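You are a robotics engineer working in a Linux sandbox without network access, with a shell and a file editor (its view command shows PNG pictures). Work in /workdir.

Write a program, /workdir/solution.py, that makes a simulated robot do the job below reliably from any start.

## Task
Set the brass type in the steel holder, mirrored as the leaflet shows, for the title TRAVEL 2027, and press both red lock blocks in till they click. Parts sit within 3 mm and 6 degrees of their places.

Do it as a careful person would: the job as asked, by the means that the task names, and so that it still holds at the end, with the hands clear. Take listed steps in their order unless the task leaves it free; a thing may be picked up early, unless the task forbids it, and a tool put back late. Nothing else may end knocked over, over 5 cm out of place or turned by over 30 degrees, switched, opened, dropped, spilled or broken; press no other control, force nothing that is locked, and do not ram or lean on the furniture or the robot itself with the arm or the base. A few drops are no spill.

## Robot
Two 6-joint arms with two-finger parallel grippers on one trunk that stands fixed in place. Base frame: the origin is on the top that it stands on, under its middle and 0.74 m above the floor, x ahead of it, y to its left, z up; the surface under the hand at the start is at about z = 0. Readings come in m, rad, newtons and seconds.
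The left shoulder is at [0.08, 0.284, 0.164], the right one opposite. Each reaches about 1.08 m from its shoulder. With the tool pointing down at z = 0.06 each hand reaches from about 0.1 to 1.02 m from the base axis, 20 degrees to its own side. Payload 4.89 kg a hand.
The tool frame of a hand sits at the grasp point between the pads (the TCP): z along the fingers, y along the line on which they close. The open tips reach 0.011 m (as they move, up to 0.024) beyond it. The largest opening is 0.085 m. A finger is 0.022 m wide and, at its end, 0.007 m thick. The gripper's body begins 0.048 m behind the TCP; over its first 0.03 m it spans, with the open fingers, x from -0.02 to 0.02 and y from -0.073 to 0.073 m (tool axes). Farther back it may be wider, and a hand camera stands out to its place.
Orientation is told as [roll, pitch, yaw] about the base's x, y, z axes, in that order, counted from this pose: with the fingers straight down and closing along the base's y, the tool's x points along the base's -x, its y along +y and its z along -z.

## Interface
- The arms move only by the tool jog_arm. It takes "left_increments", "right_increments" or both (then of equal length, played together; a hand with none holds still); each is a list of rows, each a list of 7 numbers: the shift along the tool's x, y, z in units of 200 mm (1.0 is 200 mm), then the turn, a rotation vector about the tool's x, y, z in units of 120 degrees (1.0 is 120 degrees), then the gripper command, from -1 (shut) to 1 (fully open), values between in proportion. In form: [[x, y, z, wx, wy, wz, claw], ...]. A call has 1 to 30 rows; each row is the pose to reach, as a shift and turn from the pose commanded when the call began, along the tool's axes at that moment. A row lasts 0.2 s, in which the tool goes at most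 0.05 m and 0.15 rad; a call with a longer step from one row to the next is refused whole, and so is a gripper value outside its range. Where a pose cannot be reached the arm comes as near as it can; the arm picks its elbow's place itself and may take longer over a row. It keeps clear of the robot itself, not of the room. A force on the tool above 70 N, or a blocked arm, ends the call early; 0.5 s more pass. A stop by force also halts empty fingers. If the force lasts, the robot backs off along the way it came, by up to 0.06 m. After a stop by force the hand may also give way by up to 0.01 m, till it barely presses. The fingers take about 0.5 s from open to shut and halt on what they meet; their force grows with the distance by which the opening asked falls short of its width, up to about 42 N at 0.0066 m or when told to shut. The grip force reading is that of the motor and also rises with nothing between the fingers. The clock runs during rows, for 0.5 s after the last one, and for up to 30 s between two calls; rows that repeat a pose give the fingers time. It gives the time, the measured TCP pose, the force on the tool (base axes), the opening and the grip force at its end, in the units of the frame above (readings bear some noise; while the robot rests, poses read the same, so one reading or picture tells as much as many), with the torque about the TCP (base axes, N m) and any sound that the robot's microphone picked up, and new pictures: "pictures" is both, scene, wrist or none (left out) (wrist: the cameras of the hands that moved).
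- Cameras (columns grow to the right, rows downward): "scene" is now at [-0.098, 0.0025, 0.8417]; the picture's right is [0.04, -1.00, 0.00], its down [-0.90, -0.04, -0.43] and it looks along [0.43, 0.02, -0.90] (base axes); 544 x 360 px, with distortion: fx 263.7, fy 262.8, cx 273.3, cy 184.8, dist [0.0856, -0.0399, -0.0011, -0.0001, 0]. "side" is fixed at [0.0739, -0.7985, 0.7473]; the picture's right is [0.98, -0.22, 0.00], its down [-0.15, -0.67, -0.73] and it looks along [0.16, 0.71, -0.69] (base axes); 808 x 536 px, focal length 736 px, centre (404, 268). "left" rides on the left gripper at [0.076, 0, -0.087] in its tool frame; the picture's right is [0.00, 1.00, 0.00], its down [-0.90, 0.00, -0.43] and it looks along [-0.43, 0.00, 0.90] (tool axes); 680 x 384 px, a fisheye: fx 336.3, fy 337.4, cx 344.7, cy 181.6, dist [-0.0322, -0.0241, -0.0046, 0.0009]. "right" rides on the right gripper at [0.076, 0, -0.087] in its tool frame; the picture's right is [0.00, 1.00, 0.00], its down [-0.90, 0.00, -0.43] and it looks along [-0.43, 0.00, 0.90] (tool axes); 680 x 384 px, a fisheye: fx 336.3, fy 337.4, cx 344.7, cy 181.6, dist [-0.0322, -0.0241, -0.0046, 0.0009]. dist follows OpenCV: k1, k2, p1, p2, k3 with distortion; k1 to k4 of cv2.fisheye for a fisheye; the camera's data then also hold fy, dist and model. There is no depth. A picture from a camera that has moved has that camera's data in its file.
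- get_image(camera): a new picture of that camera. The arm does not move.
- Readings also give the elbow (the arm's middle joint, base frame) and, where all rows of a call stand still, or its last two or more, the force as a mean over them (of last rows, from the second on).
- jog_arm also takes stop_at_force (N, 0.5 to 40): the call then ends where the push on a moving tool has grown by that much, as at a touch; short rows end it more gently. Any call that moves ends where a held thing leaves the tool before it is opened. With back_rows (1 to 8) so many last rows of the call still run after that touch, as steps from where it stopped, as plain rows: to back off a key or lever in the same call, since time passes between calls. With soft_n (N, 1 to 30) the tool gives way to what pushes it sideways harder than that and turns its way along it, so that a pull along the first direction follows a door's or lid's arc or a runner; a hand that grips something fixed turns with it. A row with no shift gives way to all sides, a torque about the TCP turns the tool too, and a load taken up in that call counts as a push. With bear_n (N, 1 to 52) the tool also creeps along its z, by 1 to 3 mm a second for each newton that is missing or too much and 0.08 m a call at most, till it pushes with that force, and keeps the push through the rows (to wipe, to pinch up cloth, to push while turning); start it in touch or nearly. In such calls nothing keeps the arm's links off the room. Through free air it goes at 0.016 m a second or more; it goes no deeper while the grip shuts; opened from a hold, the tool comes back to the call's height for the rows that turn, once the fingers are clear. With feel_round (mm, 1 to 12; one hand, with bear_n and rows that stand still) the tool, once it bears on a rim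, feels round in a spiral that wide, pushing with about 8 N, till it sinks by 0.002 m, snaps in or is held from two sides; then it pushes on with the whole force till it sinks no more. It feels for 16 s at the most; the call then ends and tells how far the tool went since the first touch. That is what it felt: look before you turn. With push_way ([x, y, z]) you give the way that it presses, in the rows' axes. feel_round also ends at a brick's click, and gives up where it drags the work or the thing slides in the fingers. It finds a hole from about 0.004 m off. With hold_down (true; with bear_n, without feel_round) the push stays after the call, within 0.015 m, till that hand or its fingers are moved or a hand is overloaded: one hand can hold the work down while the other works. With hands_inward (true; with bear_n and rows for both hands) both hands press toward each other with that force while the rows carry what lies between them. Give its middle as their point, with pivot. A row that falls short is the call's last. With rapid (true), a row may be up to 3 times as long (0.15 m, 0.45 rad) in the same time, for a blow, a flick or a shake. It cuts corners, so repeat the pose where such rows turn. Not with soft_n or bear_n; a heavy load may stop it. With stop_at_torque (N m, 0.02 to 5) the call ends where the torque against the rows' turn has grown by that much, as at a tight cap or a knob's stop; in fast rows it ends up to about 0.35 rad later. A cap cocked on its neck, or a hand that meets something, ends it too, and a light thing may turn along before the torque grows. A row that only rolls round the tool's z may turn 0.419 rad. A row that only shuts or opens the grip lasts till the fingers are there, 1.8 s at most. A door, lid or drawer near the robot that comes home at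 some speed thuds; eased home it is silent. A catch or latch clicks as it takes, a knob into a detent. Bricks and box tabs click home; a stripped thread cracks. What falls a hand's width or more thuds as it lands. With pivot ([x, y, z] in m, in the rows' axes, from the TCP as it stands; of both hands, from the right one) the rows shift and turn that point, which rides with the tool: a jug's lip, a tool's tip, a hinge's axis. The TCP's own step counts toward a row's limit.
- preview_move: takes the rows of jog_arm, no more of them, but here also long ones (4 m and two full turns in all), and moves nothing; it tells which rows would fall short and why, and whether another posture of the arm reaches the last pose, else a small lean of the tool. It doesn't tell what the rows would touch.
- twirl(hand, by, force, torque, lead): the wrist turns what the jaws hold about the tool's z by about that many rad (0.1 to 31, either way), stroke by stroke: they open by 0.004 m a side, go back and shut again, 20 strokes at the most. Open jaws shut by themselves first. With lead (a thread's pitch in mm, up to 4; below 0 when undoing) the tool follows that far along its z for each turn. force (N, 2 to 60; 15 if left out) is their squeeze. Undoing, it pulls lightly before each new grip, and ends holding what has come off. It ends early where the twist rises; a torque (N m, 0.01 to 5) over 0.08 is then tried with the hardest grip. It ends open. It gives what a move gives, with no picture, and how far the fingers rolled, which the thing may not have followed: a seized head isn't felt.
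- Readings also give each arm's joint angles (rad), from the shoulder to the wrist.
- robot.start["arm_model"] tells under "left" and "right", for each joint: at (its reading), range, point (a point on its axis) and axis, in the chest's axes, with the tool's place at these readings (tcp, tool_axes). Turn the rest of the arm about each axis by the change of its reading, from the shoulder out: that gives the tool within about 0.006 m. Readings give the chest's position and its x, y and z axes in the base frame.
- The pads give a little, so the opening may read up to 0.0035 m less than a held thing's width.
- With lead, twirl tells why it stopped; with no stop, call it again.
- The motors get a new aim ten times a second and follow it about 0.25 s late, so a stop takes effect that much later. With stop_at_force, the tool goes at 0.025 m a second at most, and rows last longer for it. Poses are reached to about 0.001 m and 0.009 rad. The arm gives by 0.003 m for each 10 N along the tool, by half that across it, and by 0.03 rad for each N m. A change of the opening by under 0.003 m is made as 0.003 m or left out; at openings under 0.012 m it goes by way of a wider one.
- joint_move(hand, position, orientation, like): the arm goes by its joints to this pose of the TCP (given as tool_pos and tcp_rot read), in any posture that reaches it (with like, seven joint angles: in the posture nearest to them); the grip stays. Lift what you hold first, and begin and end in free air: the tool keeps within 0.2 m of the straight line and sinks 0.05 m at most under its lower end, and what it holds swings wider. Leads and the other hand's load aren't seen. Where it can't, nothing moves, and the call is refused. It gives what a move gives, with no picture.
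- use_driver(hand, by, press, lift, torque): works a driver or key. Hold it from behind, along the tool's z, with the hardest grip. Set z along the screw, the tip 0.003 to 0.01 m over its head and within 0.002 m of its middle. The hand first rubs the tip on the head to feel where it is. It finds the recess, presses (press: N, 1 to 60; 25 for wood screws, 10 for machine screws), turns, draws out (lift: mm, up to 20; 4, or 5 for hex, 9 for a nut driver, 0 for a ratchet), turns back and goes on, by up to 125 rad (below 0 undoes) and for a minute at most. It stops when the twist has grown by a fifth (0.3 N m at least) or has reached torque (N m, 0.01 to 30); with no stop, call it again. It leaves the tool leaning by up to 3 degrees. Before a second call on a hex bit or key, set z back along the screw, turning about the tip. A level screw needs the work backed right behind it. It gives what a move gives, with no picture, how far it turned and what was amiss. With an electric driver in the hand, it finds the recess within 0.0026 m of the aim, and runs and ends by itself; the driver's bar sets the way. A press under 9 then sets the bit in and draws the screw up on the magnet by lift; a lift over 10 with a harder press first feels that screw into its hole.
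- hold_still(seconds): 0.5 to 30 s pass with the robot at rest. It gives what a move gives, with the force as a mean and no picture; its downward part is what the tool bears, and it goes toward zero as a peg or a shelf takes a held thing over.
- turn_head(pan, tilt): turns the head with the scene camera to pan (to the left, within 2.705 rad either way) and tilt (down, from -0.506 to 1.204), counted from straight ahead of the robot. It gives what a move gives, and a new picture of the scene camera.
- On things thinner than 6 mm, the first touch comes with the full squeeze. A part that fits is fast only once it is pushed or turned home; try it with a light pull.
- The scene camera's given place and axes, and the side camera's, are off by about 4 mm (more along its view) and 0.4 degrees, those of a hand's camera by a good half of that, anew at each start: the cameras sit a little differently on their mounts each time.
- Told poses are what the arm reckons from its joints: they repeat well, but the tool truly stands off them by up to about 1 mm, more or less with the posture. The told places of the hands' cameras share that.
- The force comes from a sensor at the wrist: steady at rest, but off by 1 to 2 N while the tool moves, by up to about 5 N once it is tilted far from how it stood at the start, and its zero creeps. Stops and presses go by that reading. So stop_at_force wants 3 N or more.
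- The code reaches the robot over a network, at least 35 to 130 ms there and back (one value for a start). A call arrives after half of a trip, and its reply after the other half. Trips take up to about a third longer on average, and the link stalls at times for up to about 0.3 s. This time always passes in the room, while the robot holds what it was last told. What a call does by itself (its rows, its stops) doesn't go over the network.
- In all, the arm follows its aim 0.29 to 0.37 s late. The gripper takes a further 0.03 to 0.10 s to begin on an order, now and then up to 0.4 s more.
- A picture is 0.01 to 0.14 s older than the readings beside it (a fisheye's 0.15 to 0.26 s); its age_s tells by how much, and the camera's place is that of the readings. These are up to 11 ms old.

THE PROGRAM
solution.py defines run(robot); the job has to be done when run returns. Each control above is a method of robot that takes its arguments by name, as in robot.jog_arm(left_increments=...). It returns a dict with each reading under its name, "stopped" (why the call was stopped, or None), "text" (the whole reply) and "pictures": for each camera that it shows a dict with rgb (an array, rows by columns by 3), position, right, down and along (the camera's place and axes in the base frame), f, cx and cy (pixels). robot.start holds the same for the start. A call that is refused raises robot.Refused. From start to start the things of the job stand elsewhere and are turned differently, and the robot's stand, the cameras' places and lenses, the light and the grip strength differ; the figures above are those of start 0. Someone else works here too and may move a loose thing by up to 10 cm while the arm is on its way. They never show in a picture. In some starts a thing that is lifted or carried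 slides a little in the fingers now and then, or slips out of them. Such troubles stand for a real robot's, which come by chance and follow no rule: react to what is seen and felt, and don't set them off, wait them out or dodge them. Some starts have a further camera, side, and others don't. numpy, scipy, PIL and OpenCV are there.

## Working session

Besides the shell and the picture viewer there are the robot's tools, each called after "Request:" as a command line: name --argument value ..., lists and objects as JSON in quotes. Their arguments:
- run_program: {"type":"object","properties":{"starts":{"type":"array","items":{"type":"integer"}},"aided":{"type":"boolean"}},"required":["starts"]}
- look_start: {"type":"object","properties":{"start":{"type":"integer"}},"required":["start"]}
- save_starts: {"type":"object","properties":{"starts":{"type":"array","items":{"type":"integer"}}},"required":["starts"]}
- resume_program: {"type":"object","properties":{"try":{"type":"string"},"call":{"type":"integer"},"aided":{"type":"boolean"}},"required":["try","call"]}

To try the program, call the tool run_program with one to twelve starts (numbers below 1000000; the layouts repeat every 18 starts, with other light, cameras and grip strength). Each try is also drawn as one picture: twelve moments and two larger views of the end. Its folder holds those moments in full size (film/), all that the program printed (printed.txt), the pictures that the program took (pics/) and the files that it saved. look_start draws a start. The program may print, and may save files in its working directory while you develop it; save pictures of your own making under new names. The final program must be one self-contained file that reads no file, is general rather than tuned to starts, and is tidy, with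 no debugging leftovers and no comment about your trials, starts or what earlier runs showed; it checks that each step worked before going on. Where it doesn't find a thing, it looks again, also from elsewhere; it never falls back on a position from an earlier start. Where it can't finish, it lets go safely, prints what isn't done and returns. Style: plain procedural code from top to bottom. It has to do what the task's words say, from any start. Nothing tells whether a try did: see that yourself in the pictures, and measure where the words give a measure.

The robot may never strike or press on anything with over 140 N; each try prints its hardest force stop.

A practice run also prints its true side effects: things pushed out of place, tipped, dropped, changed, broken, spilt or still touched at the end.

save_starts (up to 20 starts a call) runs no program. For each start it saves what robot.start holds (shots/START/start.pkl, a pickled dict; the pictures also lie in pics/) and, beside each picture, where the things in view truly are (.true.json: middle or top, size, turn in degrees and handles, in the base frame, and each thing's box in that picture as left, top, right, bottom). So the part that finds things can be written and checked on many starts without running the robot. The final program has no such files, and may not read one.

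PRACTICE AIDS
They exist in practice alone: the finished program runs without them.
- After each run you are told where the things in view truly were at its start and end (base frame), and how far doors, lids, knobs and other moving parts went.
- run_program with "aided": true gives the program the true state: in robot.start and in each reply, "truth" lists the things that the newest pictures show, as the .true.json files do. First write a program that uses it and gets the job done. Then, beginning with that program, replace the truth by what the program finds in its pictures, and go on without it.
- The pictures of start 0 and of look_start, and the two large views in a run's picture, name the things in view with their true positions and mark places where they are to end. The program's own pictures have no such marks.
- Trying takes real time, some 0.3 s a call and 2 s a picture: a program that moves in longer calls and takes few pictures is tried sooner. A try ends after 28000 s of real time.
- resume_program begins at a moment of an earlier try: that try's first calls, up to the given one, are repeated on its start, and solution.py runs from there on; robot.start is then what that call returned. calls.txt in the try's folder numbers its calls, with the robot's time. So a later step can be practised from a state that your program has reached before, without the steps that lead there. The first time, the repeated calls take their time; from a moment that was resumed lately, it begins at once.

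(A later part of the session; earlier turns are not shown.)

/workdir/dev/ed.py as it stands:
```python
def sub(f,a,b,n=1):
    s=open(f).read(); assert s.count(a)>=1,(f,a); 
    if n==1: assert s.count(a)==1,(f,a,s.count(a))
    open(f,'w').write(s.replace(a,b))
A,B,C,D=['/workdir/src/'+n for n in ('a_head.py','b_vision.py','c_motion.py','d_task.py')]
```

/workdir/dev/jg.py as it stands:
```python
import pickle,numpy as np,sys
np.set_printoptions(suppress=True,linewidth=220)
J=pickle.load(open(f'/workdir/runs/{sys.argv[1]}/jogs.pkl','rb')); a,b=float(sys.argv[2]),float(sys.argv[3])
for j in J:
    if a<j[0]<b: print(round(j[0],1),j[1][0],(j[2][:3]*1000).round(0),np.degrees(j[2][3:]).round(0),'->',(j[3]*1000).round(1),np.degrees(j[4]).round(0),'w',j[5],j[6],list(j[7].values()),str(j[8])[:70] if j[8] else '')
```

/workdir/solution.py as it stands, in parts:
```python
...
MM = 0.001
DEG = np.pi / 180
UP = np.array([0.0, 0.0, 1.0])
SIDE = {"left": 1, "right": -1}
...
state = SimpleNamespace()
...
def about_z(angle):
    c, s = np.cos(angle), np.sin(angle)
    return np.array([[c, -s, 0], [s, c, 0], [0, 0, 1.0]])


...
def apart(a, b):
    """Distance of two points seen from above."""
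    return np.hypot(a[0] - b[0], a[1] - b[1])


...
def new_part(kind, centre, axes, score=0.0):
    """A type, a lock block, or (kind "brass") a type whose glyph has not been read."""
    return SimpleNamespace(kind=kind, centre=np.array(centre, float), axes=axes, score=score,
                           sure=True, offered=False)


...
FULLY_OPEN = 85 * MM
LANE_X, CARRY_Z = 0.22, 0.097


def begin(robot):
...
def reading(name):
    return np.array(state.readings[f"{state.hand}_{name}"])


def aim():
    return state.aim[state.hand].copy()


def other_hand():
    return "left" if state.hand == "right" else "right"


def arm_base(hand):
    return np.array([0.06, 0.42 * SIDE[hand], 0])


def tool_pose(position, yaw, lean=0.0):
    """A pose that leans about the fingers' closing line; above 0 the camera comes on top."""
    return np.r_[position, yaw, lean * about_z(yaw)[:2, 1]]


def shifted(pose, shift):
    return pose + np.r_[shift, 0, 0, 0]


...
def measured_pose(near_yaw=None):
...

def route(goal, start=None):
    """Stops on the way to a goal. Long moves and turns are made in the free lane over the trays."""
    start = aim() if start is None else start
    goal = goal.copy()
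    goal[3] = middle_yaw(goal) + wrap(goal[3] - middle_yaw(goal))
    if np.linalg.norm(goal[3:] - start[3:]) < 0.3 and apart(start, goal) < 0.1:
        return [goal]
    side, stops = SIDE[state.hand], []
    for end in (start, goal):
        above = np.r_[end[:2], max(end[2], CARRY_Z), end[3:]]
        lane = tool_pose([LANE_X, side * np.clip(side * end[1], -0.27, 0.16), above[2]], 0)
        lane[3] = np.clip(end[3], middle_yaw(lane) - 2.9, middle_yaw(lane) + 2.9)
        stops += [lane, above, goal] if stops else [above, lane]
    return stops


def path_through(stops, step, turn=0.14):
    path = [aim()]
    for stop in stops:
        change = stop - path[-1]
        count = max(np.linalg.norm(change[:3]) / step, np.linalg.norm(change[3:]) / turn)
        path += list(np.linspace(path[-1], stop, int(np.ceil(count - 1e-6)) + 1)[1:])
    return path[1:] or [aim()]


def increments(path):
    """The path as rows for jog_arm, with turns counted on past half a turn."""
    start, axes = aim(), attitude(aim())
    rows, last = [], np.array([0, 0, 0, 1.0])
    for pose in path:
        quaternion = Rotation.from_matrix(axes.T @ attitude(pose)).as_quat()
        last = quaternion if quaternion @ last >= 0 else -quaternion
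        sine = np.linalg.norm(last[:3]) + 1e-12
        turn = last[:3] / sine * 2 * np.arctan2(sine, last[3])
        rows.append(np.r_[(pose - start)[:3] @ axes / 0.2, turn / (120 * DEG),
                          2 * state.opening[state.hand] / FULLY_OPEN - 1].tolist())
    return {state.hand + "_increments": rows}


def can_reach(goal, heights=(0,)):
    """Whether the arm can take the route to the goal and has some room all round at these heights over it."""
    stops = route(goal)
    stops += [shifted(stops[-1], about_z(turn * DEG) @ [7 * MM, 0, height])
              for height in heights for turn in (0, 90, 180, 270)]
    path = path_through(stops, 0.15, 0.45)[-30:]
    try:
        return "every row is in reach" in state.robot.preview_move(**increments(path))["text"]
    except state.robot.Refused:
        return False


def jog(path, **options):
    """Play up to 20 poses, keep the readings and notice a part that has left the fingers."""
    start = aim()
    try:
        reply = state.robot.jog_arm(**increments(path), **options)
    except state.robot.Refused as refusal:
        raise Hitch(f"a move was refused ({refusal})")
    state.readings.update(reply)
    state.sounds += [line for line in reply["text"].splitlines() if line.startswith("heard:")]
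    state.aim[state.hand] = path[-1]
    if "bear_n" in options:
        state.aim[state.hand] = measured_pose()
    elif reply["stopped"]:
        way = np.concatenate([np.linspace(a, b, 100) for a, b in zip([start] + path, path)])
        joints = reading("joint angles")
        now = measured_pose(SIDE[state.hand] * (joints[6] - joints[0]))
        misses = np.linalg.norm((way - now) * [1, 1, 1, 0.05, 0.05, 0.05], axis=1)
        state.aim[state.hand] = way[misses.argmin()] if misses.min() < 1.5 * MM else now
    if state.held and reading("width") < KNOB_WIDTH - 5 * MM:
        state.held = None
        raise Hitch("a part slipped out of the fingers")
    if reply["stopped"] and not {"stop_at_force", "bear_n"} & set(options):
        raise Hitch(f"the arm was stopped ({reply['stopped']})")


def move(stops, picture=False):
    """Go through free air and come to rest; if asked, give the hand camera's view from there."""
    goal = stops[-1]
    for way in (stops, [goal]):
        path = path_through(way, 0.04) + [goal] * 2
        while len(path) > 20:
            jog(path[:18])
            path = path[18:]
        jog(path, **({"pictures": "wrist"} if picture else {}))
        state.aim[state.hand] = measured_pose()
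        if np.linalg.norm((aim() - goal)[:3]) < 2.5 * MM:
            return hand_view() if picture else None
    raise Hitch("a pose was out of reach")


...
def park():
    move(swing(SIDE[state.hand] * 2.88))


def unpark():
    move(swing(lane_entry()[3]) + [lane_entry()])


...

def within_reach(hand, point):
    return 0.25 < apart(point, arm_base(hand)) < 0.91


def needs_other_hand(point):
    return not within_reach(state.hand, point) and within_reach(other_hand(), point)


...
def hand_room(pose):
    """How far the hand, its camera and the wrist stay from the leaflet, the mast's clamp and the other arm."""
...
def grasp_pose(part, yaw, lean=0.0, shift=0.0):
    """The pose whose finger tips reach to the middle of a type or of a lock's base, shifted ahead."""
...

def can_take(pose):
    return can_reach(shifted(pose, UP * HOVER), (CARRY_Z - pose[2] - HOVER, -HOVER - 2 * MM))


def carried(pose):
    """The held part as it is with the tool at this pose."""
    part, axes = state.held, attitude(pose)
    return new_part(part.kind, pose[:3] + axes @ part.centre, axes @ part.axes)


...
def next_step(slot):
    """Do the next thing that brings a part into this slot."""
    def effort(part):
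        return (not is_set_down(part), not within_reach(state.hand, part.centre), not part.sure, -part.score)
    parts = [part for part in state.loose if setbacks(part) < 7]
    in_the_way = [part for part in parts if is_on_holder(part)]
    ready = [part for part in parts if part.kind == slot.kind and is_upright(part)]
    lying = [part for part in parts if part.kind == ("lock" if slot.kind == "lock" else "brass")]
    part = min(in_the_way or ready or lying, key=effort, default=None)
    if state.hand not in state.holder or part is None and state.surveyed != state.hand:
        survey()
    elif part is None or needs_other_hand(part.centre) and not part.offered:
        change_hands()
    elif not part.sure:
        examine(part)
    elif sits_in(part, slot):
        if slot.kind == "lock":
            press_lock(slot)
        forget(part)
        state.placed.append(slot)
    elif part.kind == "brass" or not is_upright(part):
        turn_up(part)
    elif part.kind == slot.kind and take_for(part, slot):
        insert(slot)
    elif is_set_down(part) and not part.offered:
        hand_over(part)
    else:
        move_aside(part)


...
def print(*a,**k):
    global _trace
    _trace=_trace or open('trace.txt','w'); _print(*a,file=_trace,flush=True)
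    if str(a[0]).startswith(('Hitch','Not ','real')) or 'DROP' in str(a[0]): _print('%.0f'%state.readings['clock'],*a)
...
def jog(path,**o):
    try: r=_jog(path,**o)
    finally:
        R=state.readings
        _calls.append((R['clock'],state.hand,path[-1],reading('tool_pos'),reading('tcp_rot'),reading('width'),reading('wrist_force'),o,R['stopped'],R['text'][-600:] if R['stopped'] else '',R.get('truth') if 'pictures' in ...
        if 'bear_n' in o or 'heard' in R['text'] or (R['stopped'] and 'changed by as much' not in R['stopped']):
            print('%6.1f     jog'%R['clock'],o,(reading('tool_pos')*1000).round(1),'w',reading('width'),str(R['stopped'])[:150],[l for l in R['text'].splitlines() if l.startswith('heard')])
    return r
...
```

```bash
cd /workdir/dev && for s in 7 8 9 13 17 11 12 6; do echo "== $s"; cut -c1-130 ../runs/020_start$s/trace.txt | grep -A1 -E "move_aside|hand_over" | grep -E "pick|hand_over"; done; python3 jg.py 020_start9 722 757 | tail -5;  python3 jg.py 020_start7 776 785 | tail -3; python3 jg.py 020_start13 318 327 | tail -3;  python3 jg.py 020_start9 540 550 | tail -3
```

```text
== 7
 714.9 r hand_over(lock[146.6 366.5  13. ] y125.4 up[-0.  0.  1.] s0.75)
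 748.1 l hand_over(lock[146.6 366.5  13. ] y125.4 up[-0.  0.  1.] s0.75)
 775.3 r pick(lock[146.6 366.5  13. ] y125.4 up[-0.  0.  1.] s0.75, 2.7130, -0.4189, 0.0000)
== 8
 458.0 l pick(lock[ 128.  -321.3   13. ] y108.2 up[0. 0. 1.] s0.79, -2.4745, -0.2094, 0.0000)
 650.2 r pick(0[175.2 371.   11.5] y27.0 up[0. 0. 1.] s0.96, 5.1837, 0.6283, 0.0000)
 700.5 r hand_over(0[ 39.6 146.3  11.5] y19.5 up[0. 0. 1.] s0.96)
 998.1 r pick(lock[219.7  41.1  36.9] y78.8 up[ 0.1 -0.4  0.9] s0.56, 2.9460, 0.0000, 0.0000)
== 9
 109.0 r pick(brass[ 100.2 -138.1    9. ] y-176.1 up[-1.  0. -0.] s0.57, -1.5033, 0.0000, 0.0000)
 160.9 r pick(brass[ 88.5 -60.1   9. ] y-174.4 up[1. 0. 0.] s0.56, 1.6688, 0.0000, 0.0000)
 211.4 r pick(brass[  70.2 -144.4    9. ] y-25.3 up[ 1. -0. -0.] s0.44, -2.0122, 0.0000, 0.0000)
 258.4 r pick(brass[  71.  -143.9    9. ] y-25.0 up[ 1. -0. -0.] s0.43, -2.0070, 0.0000, 0.0000)
 305.4 r pick(brass[  70.6 -144.2    9. ] y-24.9 up[ 1. -0. -0.] s0.44, -2.0048, 0.0000, 0.0000)
 352.1 r pick(brass[  70.6 -144.5    9. ] y-24.5 up[-1.  0. -0.] s0.46, 5.8550, 0.0000, 0.0000)
 537.6 l pick(R[ 130.  -329.6   11.5] y-48.9 up[0. 0. 1.] s0.91, 3.8584, -0.2094, 0.0000)
 720.9 r pick(E[151.1 367.9  11.5] y-6.8 up[0. 0. 1.] s0.93, 2.6737, -0.4189, 0.0000)
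 741.9 r pick(E[150.6 368.   11.5] y-6.7 up[0. 0. 1.] s0.93, 2.6752, -0.4189, 0.0000)
 769.0 r pick(E[150.5 368.4  11.5] y-6.5 up[0. 0. 1.] s0.94, 2.6786, -0.4189, 0.0000)
 795.9 r pick(E[150.9 368.6  11.5] y-5.8 up[0. 0. 1.] s0.94, 2.6913, -0.4189, 0.0000)
 822.1 r pick(E[150.9 368.   11.5] y-6.3 up[0. 0. 1.] s0.93, 2.6819, -0.4189, 0.0000)
 849.5 r pick(E[150.9 368.2  11.5] y-6.1 up[0. 0. 1.] s0.92, 2.6868, -0.4189, 0.0000)
 876.5 r pick(E[150.8 368.6  11.5] y-6.4 up[0. 0. 1.] s0.92, 2.6806, -0.4189, 0.0000)
 903.4 r pick(E[150.8 368.7  11.5] y-6.2 up[0. 0. 1.] s0.94, 2.6835, -0.4189, 0.0000)
 929.9 r pick(E[150.7 368.8  11.5] y-6.3 up[0. 0. 1.] s0.92, 2.6827, -0.4189, 0.0000)
 956.2 r pick(E[150.9 368.7  11.5] y-6.3 up[0. 0. 1.] s0.94, 2.6832, -0.4189, 0.0000)
 982.8 r pick(E[150.9 368.   11.5] y-6.2 up[0. 0. 1.] s0.94, 2.6840, -0.4189, 0.0000)
1025.2 r hand_over(E[150.9 368.2  11.5] y-6.5 up[0. 0. 1.] s0.93)
1054.8 l pick(E[150.9 368.2  11.5] y-6.5 up[0. 0. 1.] s0.93, 5.9947, 0.7679, 0.0000)
1256.2 l hand_over(2[  71.4 -145.4   11.5] y-26.2 up[0. 0. 1.] s0.90)
1282.0 r pick(2[  71.4 -145.4   11.5] y-26.2 up[0. 0. 1.] s0.90, -0.4577, -0.2094, -0.0080)
1507.3 r pick(lock[158.4 317.7  21. ] y91.0 up[-0. -0.  1.] s0.70, 1.5890, -0.2094, 0.0000)
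== 13
  93.5 r pick(brass[276.3 138.1   9. ] y1.0 up[ 1. -0. -0.] s0.62, 0.0166, 0.0000, 0.0000)
 317.0 l pick(R[ 173.6 -418.5    9.2] y76.5 up[0. 0. 1.] s0.90, 3.0806, -0.4189, 0.0000)
 342.0 l pick(R[ 174.4 -417.    11.5] y76.8 up[0. 0. 1.] s0.95, 6.2267, 0.6283, 0.0080)
 381.9 l pick(R[ 228.1 -303.5   23.5] y87.7 up[0. 0. 1.] s0.97, 1.5308, 0.0000, 0.0000)
 463.6 l hand_over(R[  69.8 -190.6   11.5] y24.6 up[0. 0. 1.] s0.97)
 526.3 r pick(R[  69.8 -190.6   11.5] y24.6 up[0. 0. 1.] s0.97, 2.3500, 0.4189, 0.0080)
 834.1 l pick(L[ 241.8 -429.8   11.5] y-60.1 up[0. 0. 1.] s0.97, -1.0496, 0.0000, 0.0080)
 886.1 l hand_over(L[  40.3 -145.2   11.5] y-19.6 up[0. 0. 1.] s0.98)
1213.7 l pick(lock[ 159.1 -378.2   21. ] y90.0 up[-0.  0.  1.] s0.81, -2.7922, -0.4189, 0.0000)
1258.4 l pick(lock[ 159.2 -377.7   21. ] y88.9 up[-0.  0.  1.] s0.79, 6.4386, 0.6283, 0.0080)
1311.4 l pick(lock[ 165.3 -376.3   23.3] y89.1 up[-0.  -0.2  1. ] s0.80, 6.2681, 0.7679, 0.0000)
1369.0 l hand_over(lock[  40.2 -145.4   13. ] y24.9 up[-0.  0.  1.] s0.70)
== 17
 169.9 l hand_over(R[ 159.3 -379.8   11.5] y-123.3 up[0. 0. 1.] s0.96)
 200.1 r pick(R[ 159.3 -379.8   11.5] y-123.3 up[0. 0. 1.] s0.96, 0.4657, 0.6283, 0.0000)
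 698.0 r pick(diamond[150.1 318.4  11.5] y21.0 up[0. 0. 1.] s0.99, 1.9371, -0.2094, 0.0000)
== 11
 107.6 r pick(brass[156.1 376.2   9. ] y89.1 up[ 1. -0.  0.] s0.61, 2.7763, -0.4189, 0.0000)
 458.1 l pick(L[ 143.3 -322.5   11.5] y30.7 up[0. 0. 1.] s0.98, 3.6782, -0.2094, 0.0000)
== 12
 402.9 l pick(brass[ 101.7 -266.3    9. ] y-170.1 up[-1. -0. -0.] s0.55, -1.3979, 0.0000, 0.0000)
 548.2 l pick(lock[ 124.4 -320.7   13. ] y46.8 up[ 0. -0.  1.] s0.83, 3.9577, -0.2094, 0.0000)
 741.1 r pick(2[186.8 354.1  11.5] y90.1 up[0. 0. 1.] s0.92, 3.1426, 0.0000, 0.0000)
 952.4 r pick(lock[158.8 318.   21. ] y90.1 up[0. 0. 1.] s0.73, -3.1396, -0.2094, 0.0000)
== 6
 139.8 r pick(A[158.6 316.   19.5] y-91.1 up[0. 0. 1.] s0.91, 1.5522, -0.2094, 0.0000)
 281.2 r pick(brass[102.5 192.9   9. ] y-175.3 up[ 1.  0. -0.] s0.52, 1.6532, 0.0000, 0.0000)
 472.5 l pick(L[ 131.1 -271.    11.5] y-44.1 up[0. 0. 1.] s0.97, 3.9425, 0.0000, 0.0000)
 776.0 r hand_over(2[171.3 408.2  14.5] y-109.3 up[0. 0. 1.] s0.94)
 804.1 l hand_over(2[171.3 408.2  14.5] y-109.3 up[0. 0. 1.] s0.94)
 828.2 r pick(2[171.3 408.2  14.5] y-109.3 up[0. 0. 1.] s0.94, -0.8600, 0.7679, 0.0040)
 856.8 r pick(2[162.2 417.6  11.5] y-102.4 up[0. 0. 1.] s0.94, 2.9252, -0.4189, 0.0000)
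 877.1 r pick(2[162.5 417.3  11.5] y-101.9 up[0. 0. 1.] s0.92, 2.9342, -0.4189, 0.0000)
 906.2 r pick(2[162.6 417.9  11.5] y-102.9 up[0. 0. 1.] s0.90, 2.9162, -0.4189, 0.0000)
 935.8 r pick(2[162.5 417.7  11.5] y-102.9 up[0. 0. 1.] s0.93, 2.9172, -0.4189, 0.0000)
 964.5 r pick(2[162.5 418.1  11.5] y-102.4 up[0. 0. 1.] s0.90, 2.9259, -0.4189, 0.0000)
1007.7 r hand_over(2[161.6 419.7   8.7] y-102.2 up[0. 0. 1.] s0.96)
1037.2 l pick(2[161.6 419.7   8.7] y-102.2 up[0. 0. 1.] s0.96, 0.1359, 0.9076, 0.0080)
1045.5 l hand_over(2[161.6 419.7   8.7] y-102.2 up[0. 0. 1.] s0.96)
1077.4 r pick(2[161.6 419.7   8.7] y-102.2 up[0. 0. 1.] s0.96, -0.5622, 0.7679, 0.0080)
1104.1 r pick(2[162.4 417.8  11.5] y-102.2 up[0. 0. 1.] s0.93, 2.9292, -0.4189, 0.0000)
1125.8 r pick(2[162.6 417.2  11.5] y-101.7 up[0. 0. 1.] s0.92, 2.9366, -0.4189, 0.0000)
1155.9 r pick(2[162.7 417.1  11.5] y-103.1 up[0. 0. 1.] s0.92, 2.9138, -0.4189, 0.0000)
1186.3 r pick(2[162.7 417.5  11.5] y-102.6 up[0. 0. 1.] s0.93, 2.9222, -0.4189, 0.0000)
1227.7 r pick(2[162.2 418.4  11.5] y-102.3 up[0. 0. 1.] s0.93, -0.5635, 0.7679, 0.0080)
737.9 r [208. 312. 127.] [27.  0.  0.] -> [207.5 311.7 127.6] [-0.  0. 27.] w 0.0851 [-0.5  0.2  0.2] ['wrist'] 
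741.9 r [193. 253. 195.] [-59.   0.   0.] -> [193.8 252.6 193.8] [  0.   0. -59.] w 0.0851 [ 0.3 -0.2  0.9] ['wrist'] 
751.9 r [220. 264. 133.] [75.  0.  0.] -> [219.9 263.8 133.6] [ 0.  0. 75.] w 0.0374 [-0.7 -0.1  0.9] [] 
755.4 r [159. 364.  85.] [153.  11.  21.] -> [158.3 363.8  94.8] [  0. -24. 153.] w 0.0374 [-0.2  0.1  1.8] ['wrist'] 
756.3 r [159. 364.  85.] [153.  11.  21.] -> [158.4 363.7  94.9] [  0. -24. 153.] w 0.0374 [-0.1  0.2  2. ] ['wrist'] 
782.3 r [177. 332.  97.] [155.   7.  15.] -> [178.3 331.1  95.9] [  0. -15. 156.] w 0.0425 [-0.3 -0.8 -0.8] [] 
783.4 r [155. 362.  78.] [155.  10.  22.] -> [156.8 362.6  92.2] [  0. -24. 156.] w 0.0425 [-1.  -1.8 -0.5] ['wrist'] 
784.4 r [155. 362.  78.] [155.  10.  22.] -> [156.9 362.5  92.3] [ -0. -24. 156.] w 0.0425 [-1.  -1.9 -0.7] ['wrist'] 
324.1 l [ 183. -419.   83.] [-183.    1.   24.] -> [ 183.4 -419.2   83.1] [  0. -24. 176.] w 0.029 [0.4 0.7 0.1] ['wrist'] 
325.2 l [ 181. -417.   69.] [-183.    1.   24.] -> [ 183.5 -419.    80.1] [  0. -24. 176.] w 0.029 [0.  0.5 0.2] [] 
326.2 l [ 181. -417.   69.] [-183.    1.   24.] -> [ 183.4 -419.    80.1] [  0. -24. 176.] w 0.029 [0.  0.7 0. ] [] 
547.2 l [ 134. -327.   36.] [-139.   -8.    9.] -> [ 133.4 -327.    36.4] [   0.  -12. -138.] w 0.0181 [-0.3  0.1  1. ] [] 
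548.1 l [ 134. -327.   97.] [-139.   -8.    9.] -> [ 133.5 -327.2   41.9] [   0.  -12. -138.] w 0.0181 [-0.1 -0.4  0.1] [] 
548.9 l [ 134. -327.   97.] [-139.   -8.    9.] -> [ 133.5 -327.1   42. ] [   0.  -12. -138.] w 0.0181 [ 0.3 -0.2  0.4] [] 
```

```bash
cd /workdir && cat > dev/x3.py <<'E'

def run(robot):
    begin(robot); state.hand='left'; park(); state.hand='right'; unpark()
    state.opening['right']=0.03; jog([aim()])
    def pv(path): return robot.preview_move(**increments(path))['text']
    def trial(start,way,n=15,st=.004):
        try: move(route(start))
        except Hitch as h: print('start failed',h); return
        s=aim(); way=np.array(way,float)
        ok=''.join('#' if 'every row' in pv([shifted(s,way*st*k)]) else '.' for k in range(1,n))
        t=pv([shifted(s,way*st*k) for k in range(1,n)])
        print('preview single',ok,'| chain:',t[:260].replace('\n',' '))
        try: jog([shifted(s,way*st*k) for k in range(1,n)]+[shifted(s,way*st*(n-1))]*2)
        except Hitch as h: print('   ',h)
        print('    went',((reading('tool_pos')-s[:3])*1000).round(1),((reading('tool_pos')-s[:3])@way/st).round(1))
        state.aim['right']=measured_pose(); move([s])
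    out=about_z(30*DEG)[:,0]
    trial(tool_pose(arm_base('right')+out*.135+UP*.11,30*DEG,36*DEG),-out)
    trial(tool_pose(arm_base('right')+out*.12+UP*.09,30*DEG,44*DEG),-out,10)
    trial(tool_pose(arm_base('right')+about_z(60*DEG)[:,0]*.27+UP*.1,0.),-about_z(60*DEG)[:,0])
    g=tool_pose([.157,.359,.115],155*DEG,-24*DEG)
    trial(shifted(g,[0.01,-.02,.0]),-UP,11)
    trial(tool_pose([.18,.3,.1],90*DEG),[-1,0,0])
    trial(tool_pose([.18,.3,.1],0*DEG),[-.6,.8,0])
E
cat src/[a-z]_*.py dev/x3.py > solution.py
```

```text
(no output)
```

Request:
run_program --starts '[0]' --aided true

```text
start 0: the program ran to its end; ended at 79 s after 106 calls; force stops 0; side effects: none; picture: runs/021_start0/film.png
truly, at the start (base frame, m): steel type holder middle [0.195, -0.033, 0.015], turned 91.0 degrees; letter t type middle [0.221, 0.164, 0.02], turned -90.0 degrees; letter r type middle [0.228, -0.327, 0.02], turned -90.0 degrees; letter a type middle [0.159, 0.216, 0.02], turned -90.0 degrees; letter v type middle [0.228, -0.223, 0.02], turned -90.0 degrees; letter e type middle [0.254, 0.317, 0.012], turned -179.0 degrees; letter l type middle [0.166, -0.275, 0.02], turned -90.0 degrees; diamond type middle [0.228, -0.275, 0.02], turned -90.0 degrees; figure two type middle [0.217, 0.31, 0.012], turned 75.0 degrees; figure nought type middle [0.221, 0.216, 0.02], turned -90.0 degrees; figure two type middle [0.228, -0.171, 0.02], turned -90.0 degrees; figure seven type middle [0.222, -0.368, 0.012], turned 160.0 degrees; diamond type middle [0.221, 0.112, 0.02], turned -90.0 degrees; red lock block middle [0.159, 0.268, 0.021], turned -90.0 degrees; red lock block middle [0.166, -0.327, 0.021], turned -90.0 degrees; type leaflet middle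 [0.435, -0.018, 0.133], turned -102.0 degrees
truly, at the end (base frame, m): steel type holder middle [0.195, -0.033, 0.015], turned 91.0 degrees; letter t type middle [0.221, 0.164, 0.02], turned -90.0 degrees; letter r type middle [0.228, -0.327, 0.02], turned -90.0 degrees; letter a type middle [0.159, 0.216, 0.02], turned -90.0 degrees; letter v type middle [0.228, -0.223, 0.02], turned -90.0 degrees; letter e type middle [0.254, 0.317, 0.012], turned -179.0 degrees; letter l type middle [0.166, -0.275, 0.02], turned -90.0 degrees; diamond type middle [0.228, -0.275, 0.02], turned -90.0 degrees; figure two type middle [0.217, 0.31, 0.012], turned 75.0 degrees; figure nought type middle [0.221, 0.216, 0.02], turned -90.0 degrees; figure two type middle [0.228, -0.171, 0.02], turned -90.0 degrees; figure seven type middle [0.222, -0.368, 0.012], turned 160.0 degrees; diamond type middle [0.221, 0.112, 0.02], turned -90.0 degrees; red lock block middle [0.159, 0.268, 0.021], turned -90.0 degrees; red lock block middle [0.166, -0.327, 0.021], turned -90.0 degrees; left type case middle [0.19, 0.19, 0.006], turned -90.0 degrees
preview single ####.......... | chain: right hand would fall short: row 6, 7, 8, 9, 10, 11, 12, 13, 14 (row 6: the arm would meet the robot's body; short by 0.007 m and 0.0 rad; no clear posture reaches the last pose from here)
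    went [-15.1  -8.6  -0.1] 4.3
preview single #........ | chain: right hand would fall short: row 2, 3, 4, 5, 6, 7, 8, 9 (row 2: the arm would meet the robot's body; short by 0.005 m and 0.0 rad; no clear posture reaches the last pose from here)
    went [-2.2 -0.8 -0.2] 0.6
preview single ############## | chain: every row is in reach
    went [-26.7 -46.4  -0.1] 13.4
preview single ########## | chain: every row is in reach
    went [ -0.4  -0.2 -40.3] 10.1
preview single ############## | chain: every row is in reach
    went [-56.1  -0.4   0. ] 14.0
preview single ############.. | chain: right hand would fall short: row 13, 14 (row 13: the arm would meet the other arm; short by 0.006 m and 0.0 rad; no clear posture reaches the last pose from here; it does with the tool turned by [0.0, 0.262, 0.0] rad about the base axes)
    went [-27.7  37.2  -0.2] 11.6
```

```bash
cd /workdir/dev && python3 - <<'E'
from ed import *
s=open(C).read()
a=s.index('def path_through'); b=s.index('def increments')
s=s[:a]+'''def path_through(stops, step=0.04, turn=0.14, start=None):
    path = [aim() if start is None else start]
    for stop in stops:
        change = stop - path[-1]
        count = max(np.linalg.norm(change[:3]) / step, np.linalg.norm(change[3:]) / turn)
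        path += list(np.linspace(path[-1], stop, int(np.ceil(count - 1e-6)) + 1)[1:])
    return path[1:] or path


'''+s[b:]
a=s.index('def can_reach'); b=s.index('def jog(')
s=s[:a]+'''def can_reach(goal, spare=8 * MM):
    """Whether the arm can take the route to the goal, with room to spare all round on its way down."""
    *lead, above = route(shifted(goal, UP * max(0, CARRY_Z - goal[2])))
    path = path_through(lead, 0.3, 1.2)
    path += path_through([above], start=path[-1])
    drop = above[2] - goal[2]
    path += [shifted(above, about_z(90 * DEG * i) @ [spare, 0, -min(drop, 6 * MM * i)])
             for i in range(int(drop / (6 * MM)) + 4)]
    try:
        return "every row is in reach" in state.robot.preview_move(**increments(path[-30:]))["text"]
    except state.robot.Refused:
        return False


'''+s[b:]
s=s.replace("path = path_through(way, 0.04) + [goal] * 2","path = path_through(way) + [goal] * 2")
s=s.replace('''def route(goal, start=None):''','''def route(goal):''').replace('''    start = aim() if start is None else start
    goal = goal.copy()''','''    start, goal = aim(), goal.copy()''')
a=s.index('def within_reach')
s=s[:a]+'''def within_reach(hand, wrist):
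    return 0.25 < apart(wrist, arm_base(hand)) < 0.91


def suits(hand, point):
    """Whether a hand can work at this point. Close by an arm's base only that arm can, by leaning outward."""
    beside = [side for side in SIDE if apart(point, arm_base(side)) < BESIDE_BASE]
    return hand in beside if beside else within_reach(hand, point)

'''
s=s.replace("LANE_X, CARRY_Z = 0.22, 0.097\n","LANE_X, CARRY_Z = 0.22, 0.097\nBESIDE_BASE = 0.13\n")
open(C,'w').write(s)
s=open(D).read()
a=s.index('def can_take'); b=s.index('def carried')
s=s[:a]+s[b:]
s=s.replace("can_take(","can_reach(")
s=s.replace("needs_other_hand(part.centre) and not part.offered","suits(other_hand(), part.centre) and not suits(state.hand, part.centre) and not part.offered")
s=s.replace("not within_reach(state.hand, part.centre), not","not suits(state.hand, part.centre), not")
open(D,'w').write(s)
E
cat > x2.py <<'E'

def run(robot):
    begin(robot); state.hand='left'; park(); state.hand='right'; unpark()
    state.opening['right']=0.034; jog([aim()])
    def code(p,yaw,lean,shift=0):
        g=grasp_pose(new_part('T',[*p,.0115],about_z(yaw)),yaw,lean,shift)
        return '.' if not can_reach(g) else '#' if hand_room(g)>0.02 else '+' if hand_room(g)>0 else '!'
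    print('spots; yaw -180..150 step 30 lean 0 | yaw -85..55 step 20: lean 50 | +180 lean -30')
    for y in (-.22,-.19,-.145,-.12,.12,.145,.19):
        for x in (0.04,0.07,0.1):
            print(x,y,''.join(code((x,y),d*DEG,0) for d in range(-180,151,30)),''.join(code((x,y),d*DEG,50*DEG) for d in range(-85,56,20)),''.join(code((x,y),(d+180)*DEG,-30*DEG) for d in range(-85,56,20)))
    print('own arm; d offsets -30..30 step 10; (lean,shift) (36,0) (44,0) (36,8) (44,8) (52,8)')
    for r in (0.1,0.105,0.115):
        for a in (-5,15,35,55):
            p=arm_base('right')[:2]+r*about_z(a*DEG)[:2,0]
            print('%.3f %3d'%(r,a),' '.join(''.join(code(p,(a+d)*DEG,lean*DEG,sh*MM) for d in range(-30,31,10)) for lean,sh in ((36,0),(44,0),(36,8),(44,8),(52,8))))
E
cd ..; cat src/[a-z]_*.py dev/x2.py > solution.py; cd dev; python3 jg.py 020_start13 1219 1228;  python3 jg.py 020_start13 1268 1283; cut -c1-200 ../runs/020_start9/trace.txt | awk '$1>1235 && $1<1300'; cut -c1-200 ../runs/020_start8/trace.txt | awk '$1>915 && $1<1000 || /Hitch/'
```

```text
1221.9 l [ 168. -375.   86.] [-160.   -8.   23.] -> [ 168.3 -374.5   85.9] [   0.  -24. -160.] w 0.0396 [0.  1.5 0. ] ['wrist'] 
1223.4 l [ 168. -375.   69.] [-161.   -8.   23.] -> [ 168.6 -374.9   69.3] [  -0.  -24. -161.] w 0.0396 [-0.2  2.  -0.2] [] 
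1224.8 l [ 168. -375.   36.] [-161.   -8.   23.] -> [ 167.6 -374.7   61.4] [  -0.  -24. -161.] w 0.0396 [0.  1.9 0. ] [4] 
1226.0 l [ 168. -375.   36.] [-161.   -8.   23.] -> [ 167.6 -374.7   61.4] [  -0.  -24. -161.] w 0.0 [ 0.1  1.7 -0.3] [] 
1227.3 l [ 168. -375.   36.] [-161.   -8.   23.] -> [ 167.5 -374.7   61.3] [  -0.  -24. -161.] w 0.0099 [ 0.   2.  -0.1] [] 
1268.6 l [ 220. -270.  115.] [-78.   0.   0.] -> [ 220.2 -270.2  115.1] [  0.  -0. -78.] w 0.036 [-0.3  1.5  0.1] [] 
1273.2 l [ 181. -374.   84.] [ 9. -6. 36.] -> [ 180.9 -374.6   84.1] [-0. 36.  9.] w 0.036 [0.  1.9 0.3] ['wrist'] 
1274.7 l [ 182. -374.   66.] [10. -6. 35.] -> [ 181.5 -373.7   65.9] [ 0. 36. 10.] w 0.036 [-0.2  2.  -0.3] [] 
1277.1 l [ 182. -374.   34.] [10. -6. 35.] -> [ 181.4 -373.8   37. ] [-0. 36. 10.] w 0.036 [-0.1  2.3  0.9] [4] stopped in row 7 (left hand): the force on the tool changed by as much
1278.1 l [ 182. -374.   38.] [10. -6. 35.] -> [ 181.2 -373.7   37.8] [-0. 36. 10.] w 0.036 [-0.2  2.  -0.2] [] 
1279.4 l [ 182. -374.   38.] [10. -6. 35.] -> [ 181.3 -373.6   38. ] [-0. 36. 10.] w 0.0224 [0.1 2.4 0.4] [] 
1280.6 l [ 182. -374.   97.] [10. -6. 35.] -> [ 181.9 -374.    96.8] [-0. 36. 10.] w 0.0 [-0.1  2.  -0.3] [] stopped in row 4 (left hand): the held thing left the tool; the comman
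1281.9 l [ 182. -374.   97.] [10. -6. 35.] -> [ 181.8 -373.9   96.8] [-0. 36. 10.] w 0.0099 [-0.3  2.  -0.7] [] 
1238.1 l   refit(view, diamond[ 220.8 -226.1   19.5] y-90.1 up[0. 0. 1.] s0.96) -> diamond[ 220.3 -226.4   19.5] y-89.4 up[0. 0. 1.] s0.96
1241.2 l   touch([ 220.3 -223.4   45. ]) -> 0.0000
1243.8 l insert(slot:diamond)
1246.4 l   refit(view, diamond[182.9 -43.2  71.5] y-87.7 up[-0. -0.  1.] s0.00) -> diamond[183.1 -43.4  71.5] y-88.7 up[-0. -0.  1.] s0.96
1250.1 l   touch([183.9 -40.3  53.8]) -> 0.0017
1252.5 l   touch([184.2 -46.3  56.3], 4, 0.0015) -> 0.0022
1254.8 l   refit(view, diamond[184.5 -47.2  29.5] y-87.5 up[0. 0. 1.] s0.00) -> diamond[184.3 -47.4  29.5] y-87.5 up[0. 0. 1.] s0.98
1256.2 l hand_over(2[  71.4 -145.4   11.5] y-26.2 up[0. 0. 1.] s0.90)
1256.2 l change_hands()
1282.0 r move_aside(2[  71.4 -145.4   11.5] y-26.2 up[0. 0. 1.] s0.90)
1282.0 r pick(2[  71.4 -145.4   11.5] y-26.2 up[0. 0. 1.] s0.90, -0.4577, -0.2094, -0.0080)
1286.6 r   refit(view, 2[  71.4 -145.4   11.5] y-26.2 up[0. 0. 1.] s0.90) -> 2[  71.8 -145.8   11.5] y-24.9 up[0. 0. 1.] s0.96
1290.0 r   touch([  60.  -140.3   36.5]) -> 0.0000
1292.5 r set_down([-0.4363, -0.0873, -0.7854, 0.3491, 2.7053, 3.0543, 2.3562, 3.4907, -0.4363, -0.0873, -0.7854, 0.3491, 2.7053, 3.0543, 2.3562, 3.4907], -0.2094)
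1296.8 r   touch([  28.3 -184.5   28.2]) -> 0.0080
1299.3 r change_hands()
 916.4 r   touch([220.5  41.6  72.7], 4, 0.0015) -> 0.0040
 917.7 r   touch([220.5  41.6  72.7], 9, 0.0015) -> 0.0000
 919.9 r   touch([221.4  41.5  58.2]) -> 0.0098
 929.3     jog {'bear_n': 8, 'feel_round': 3} [220.6  40.3  66. ] w 0.0164 stopped in row 1 (right hand): it sank and bears again, or is held from two sides; the commanded pose is now the measured one
 938.2     jog {'bear_n': 8, 'feel_round': 3} [218.7  40.3  63.7] w 0.0164 stopped in row 1 (right hand): it sank and bears again, or is held from two sides; the commanded pose is now the measured one
 939.3 r press_lock(slot:lock)
 944.9 r   touch([222.8  41.   64.7]) -> 0.0090
 946.8     jog {'bear_n': 15} [222.9  41.1  73.5] w 0.0 None []
 948.7     jog {'bear_n': 30} [222.9  41.2  73.3] w 0.0 None []
 950.6     jog {'bear_n': 42} [222.7  41.3  73.2] w 0.0 None []
 952.5     jog {'bear_n': 52} [222.6  41.3  73.1] w 0.0 None []
Hitch with the lock: it did not click.
 972.4   stock 4 views [lock[220.1  40.2  37.2] y-95.3 up[0.  0.5 0.9] s0.63?] gone []
 998.1   stock 4 views [lock[219.7  41.1  36.9] y78.8 up[ 0.1 -0.4  0.9] s0.56?] gone []
 998.1 r   examine(lock[220.1  40.2  37.2] y-95.3 up[0.  0.5 0.9] s0.63?) -> lock[219.7  41.1  36.9] y78.8 up[ 0.1 -0.4  0.9] s0.56
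 998.1 r turn_up(lock[219.7  41.1  36.9] y78.8 up[ 0.1 -0.4  0.9] s0.56)
 998.1 r move_aside(lock[219.7  41.1  36.9] y78.8 up[ 0.1 -0.4  0.9] s0.56)
 998.1 r pick(lock[219.7  41.1  36.9] y78.8 up[ 0.1 -0.4  0.9] s0.56, 2.9460, 0.0000, 0.0000)
```

Request:
run_program --starts '[0]' --aided true

```text
start 0: the program ran to its end; ended at 153 s after 1014 calls; force stops 0; side effects: none; picture: runs/022_start0/film.png
truly, at the start (base frame, m): steel type holder middle [0.195, -0.033, 0.015], turned 91.0 degrees; letter t type middle [0.221, 0.164, 0.02], turned -90.0 degrees; letter r type middle [0.228, -0.327, 0.02], turned -90.0 degrees; letter a type middle [0.159, 0.216, 0.02], turned -90.0 degrees; letter v type middle [0.228, -0.223, 0.02], turned -90.0 degrees; letter e type middle [0.254, 0.317, 0.012], turned -179.0 degrees; letter l type middle [0.166, -0.275, 0.02], turned -90.0 degrees; diamond type middle [0.228, -0.275, 0.02], turned -90.0 degrees; figure two type middle [0.217, 0.31, 0.012], turned 75.0 degrees; figure nought type middle [0.221, 0.216, 0.02], turned -90.0 degrees; figure two type middle [0.228, -0.171, 0.02], turned -90.0 degrees; figure seven type middle [0.222, -0.368, 0.012], turned 160.0 degrees; diamond type middle [0.221, 0.112, 0.02], turned -90.0 degrees; red lock block middle [0.159, 0.268, 0.021], turned -90.0 degrees; red lock block middle [0.166, -0.327, 0.021], turned -90.0 degrees; type leaflet middle [0.435, -0.018, 0.133], turned -102.0 degrees
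truly, at the end (base frame, m): steel type holder middle [0.195, -0.033, 0.015], turned 91.0 degrees; letter t type middle [0.221, 0.164, 0.02], turned -90.0 degrees; letter r type middle [0.228, -0.327, 0.02], turned -90.0 degrees; letter a type middle [0.159, 0.216, 0.02], turned -90.0 degrees; letter v type middle [0.228, -0.223, 0.02], turned -90.0 degrees; letter e type middle [0.254, 0.317, 0.012], turned -179.0 degrees; letter l type middle [0.166, -0.275, 0.02], turned -90.0 degrees; diamond type middle [0.228, -0.275, 0.02], turned -90.0 degrees; figure two type middle [0.217, 0.31, 0.012], turned 75.0 degrees; figure nought type middle [0.221, 0.216, 0.02], turned -90.0 degrees; figure two type middle [0.228, -0.171, 0.02], turned -90.0 degrees; figure seven type middle [0.222, -0.368, 0.012], turned 160.0 degrees; diamond type middle [0.221, 0.112, 0.02], turned -90.0 degrees; red lock block middle [0.159, 0.268, 0.021], turned -90.0 degrees; red lock block middle [0.166, -0.327, 0.021], turned -90.0 degrees; right type case middle [0.197, -0.249, 0.006], turned -90.0 degrees
spots; yaw -180..150 step 30 lean 0 | yaw -85..55 step 20: lean 50 | +180 lean -30
0.04 -0.22 ............ .....### .....##.
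0.07 -0.22 ............ .....### .....#.#
0.1 -0.22 ............ ....+### ....##.#
0.04 -0.19 ............ .....### .....##.
0.07 -0.19 ............ ....#### ....###.
0.1 -0.19 ............ ....+### ....####
0.04 -0.145 ##.+######## ....#### ....####
0.07 -0.145 ##.+######## ...##### ...####.
0.1 -0.145 ############ ...#+### ...####.
0.04 -0.12 +#+!+#+##### ...##++. ...##++#
0.07 -0.12 +#.!+#+##### ...###++ ...##++.
0.1 -0.12 ##.#+####### ...#+##+ ...###+.
0.04 0.12 ............ ..+++##+ ..+++###
0.07 0.12 +#####+#+!## .+++#### +#++####
0.1 0.12 ########+### #++#+### ##+#####
0.04 0.145 ............ .######+ !#######
0.07 0.145 #########+## ######## +#######
0.1 0.145 ############ ####+### ########
0.04 0.19 ############ #######. .#######
0.07 0.19 ############ #######+ ########
0.1 0.19 ############ ####+### ########
own arm; d offsets -30..30 step 10; (lean,shift) (36,0) (44,0) (36,8) (44,8) (52,8)
0.100  -5 ....... ....... ....... ....... .......
0.100  15 ....... ....... ....... ....... ....!..
0.100  35 ....... ....... ....... ....... .!.....
0.100  55 ....... ....... ....... ....... .......
0.105  -5 ....... ....... ....... ....... .......
0.105  15 ....... ....... ....#.. ....+#. ...!!!.
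0.105  35 ....... ....... ..#.... .++.... !!!+...
0.105  55 ....... ....... ....... ....... .......
0.115  -5 ....... ....... ....##. ..###+. .###!!!
0.115  15 ...#### ...!+## .###### .#+!!+# .+!!!!+
0.115  35 ..#.... .++#... .#####. !!+###. !!!!##.
0.115  55 ....... ....... .#####. .#####. .#####.
```

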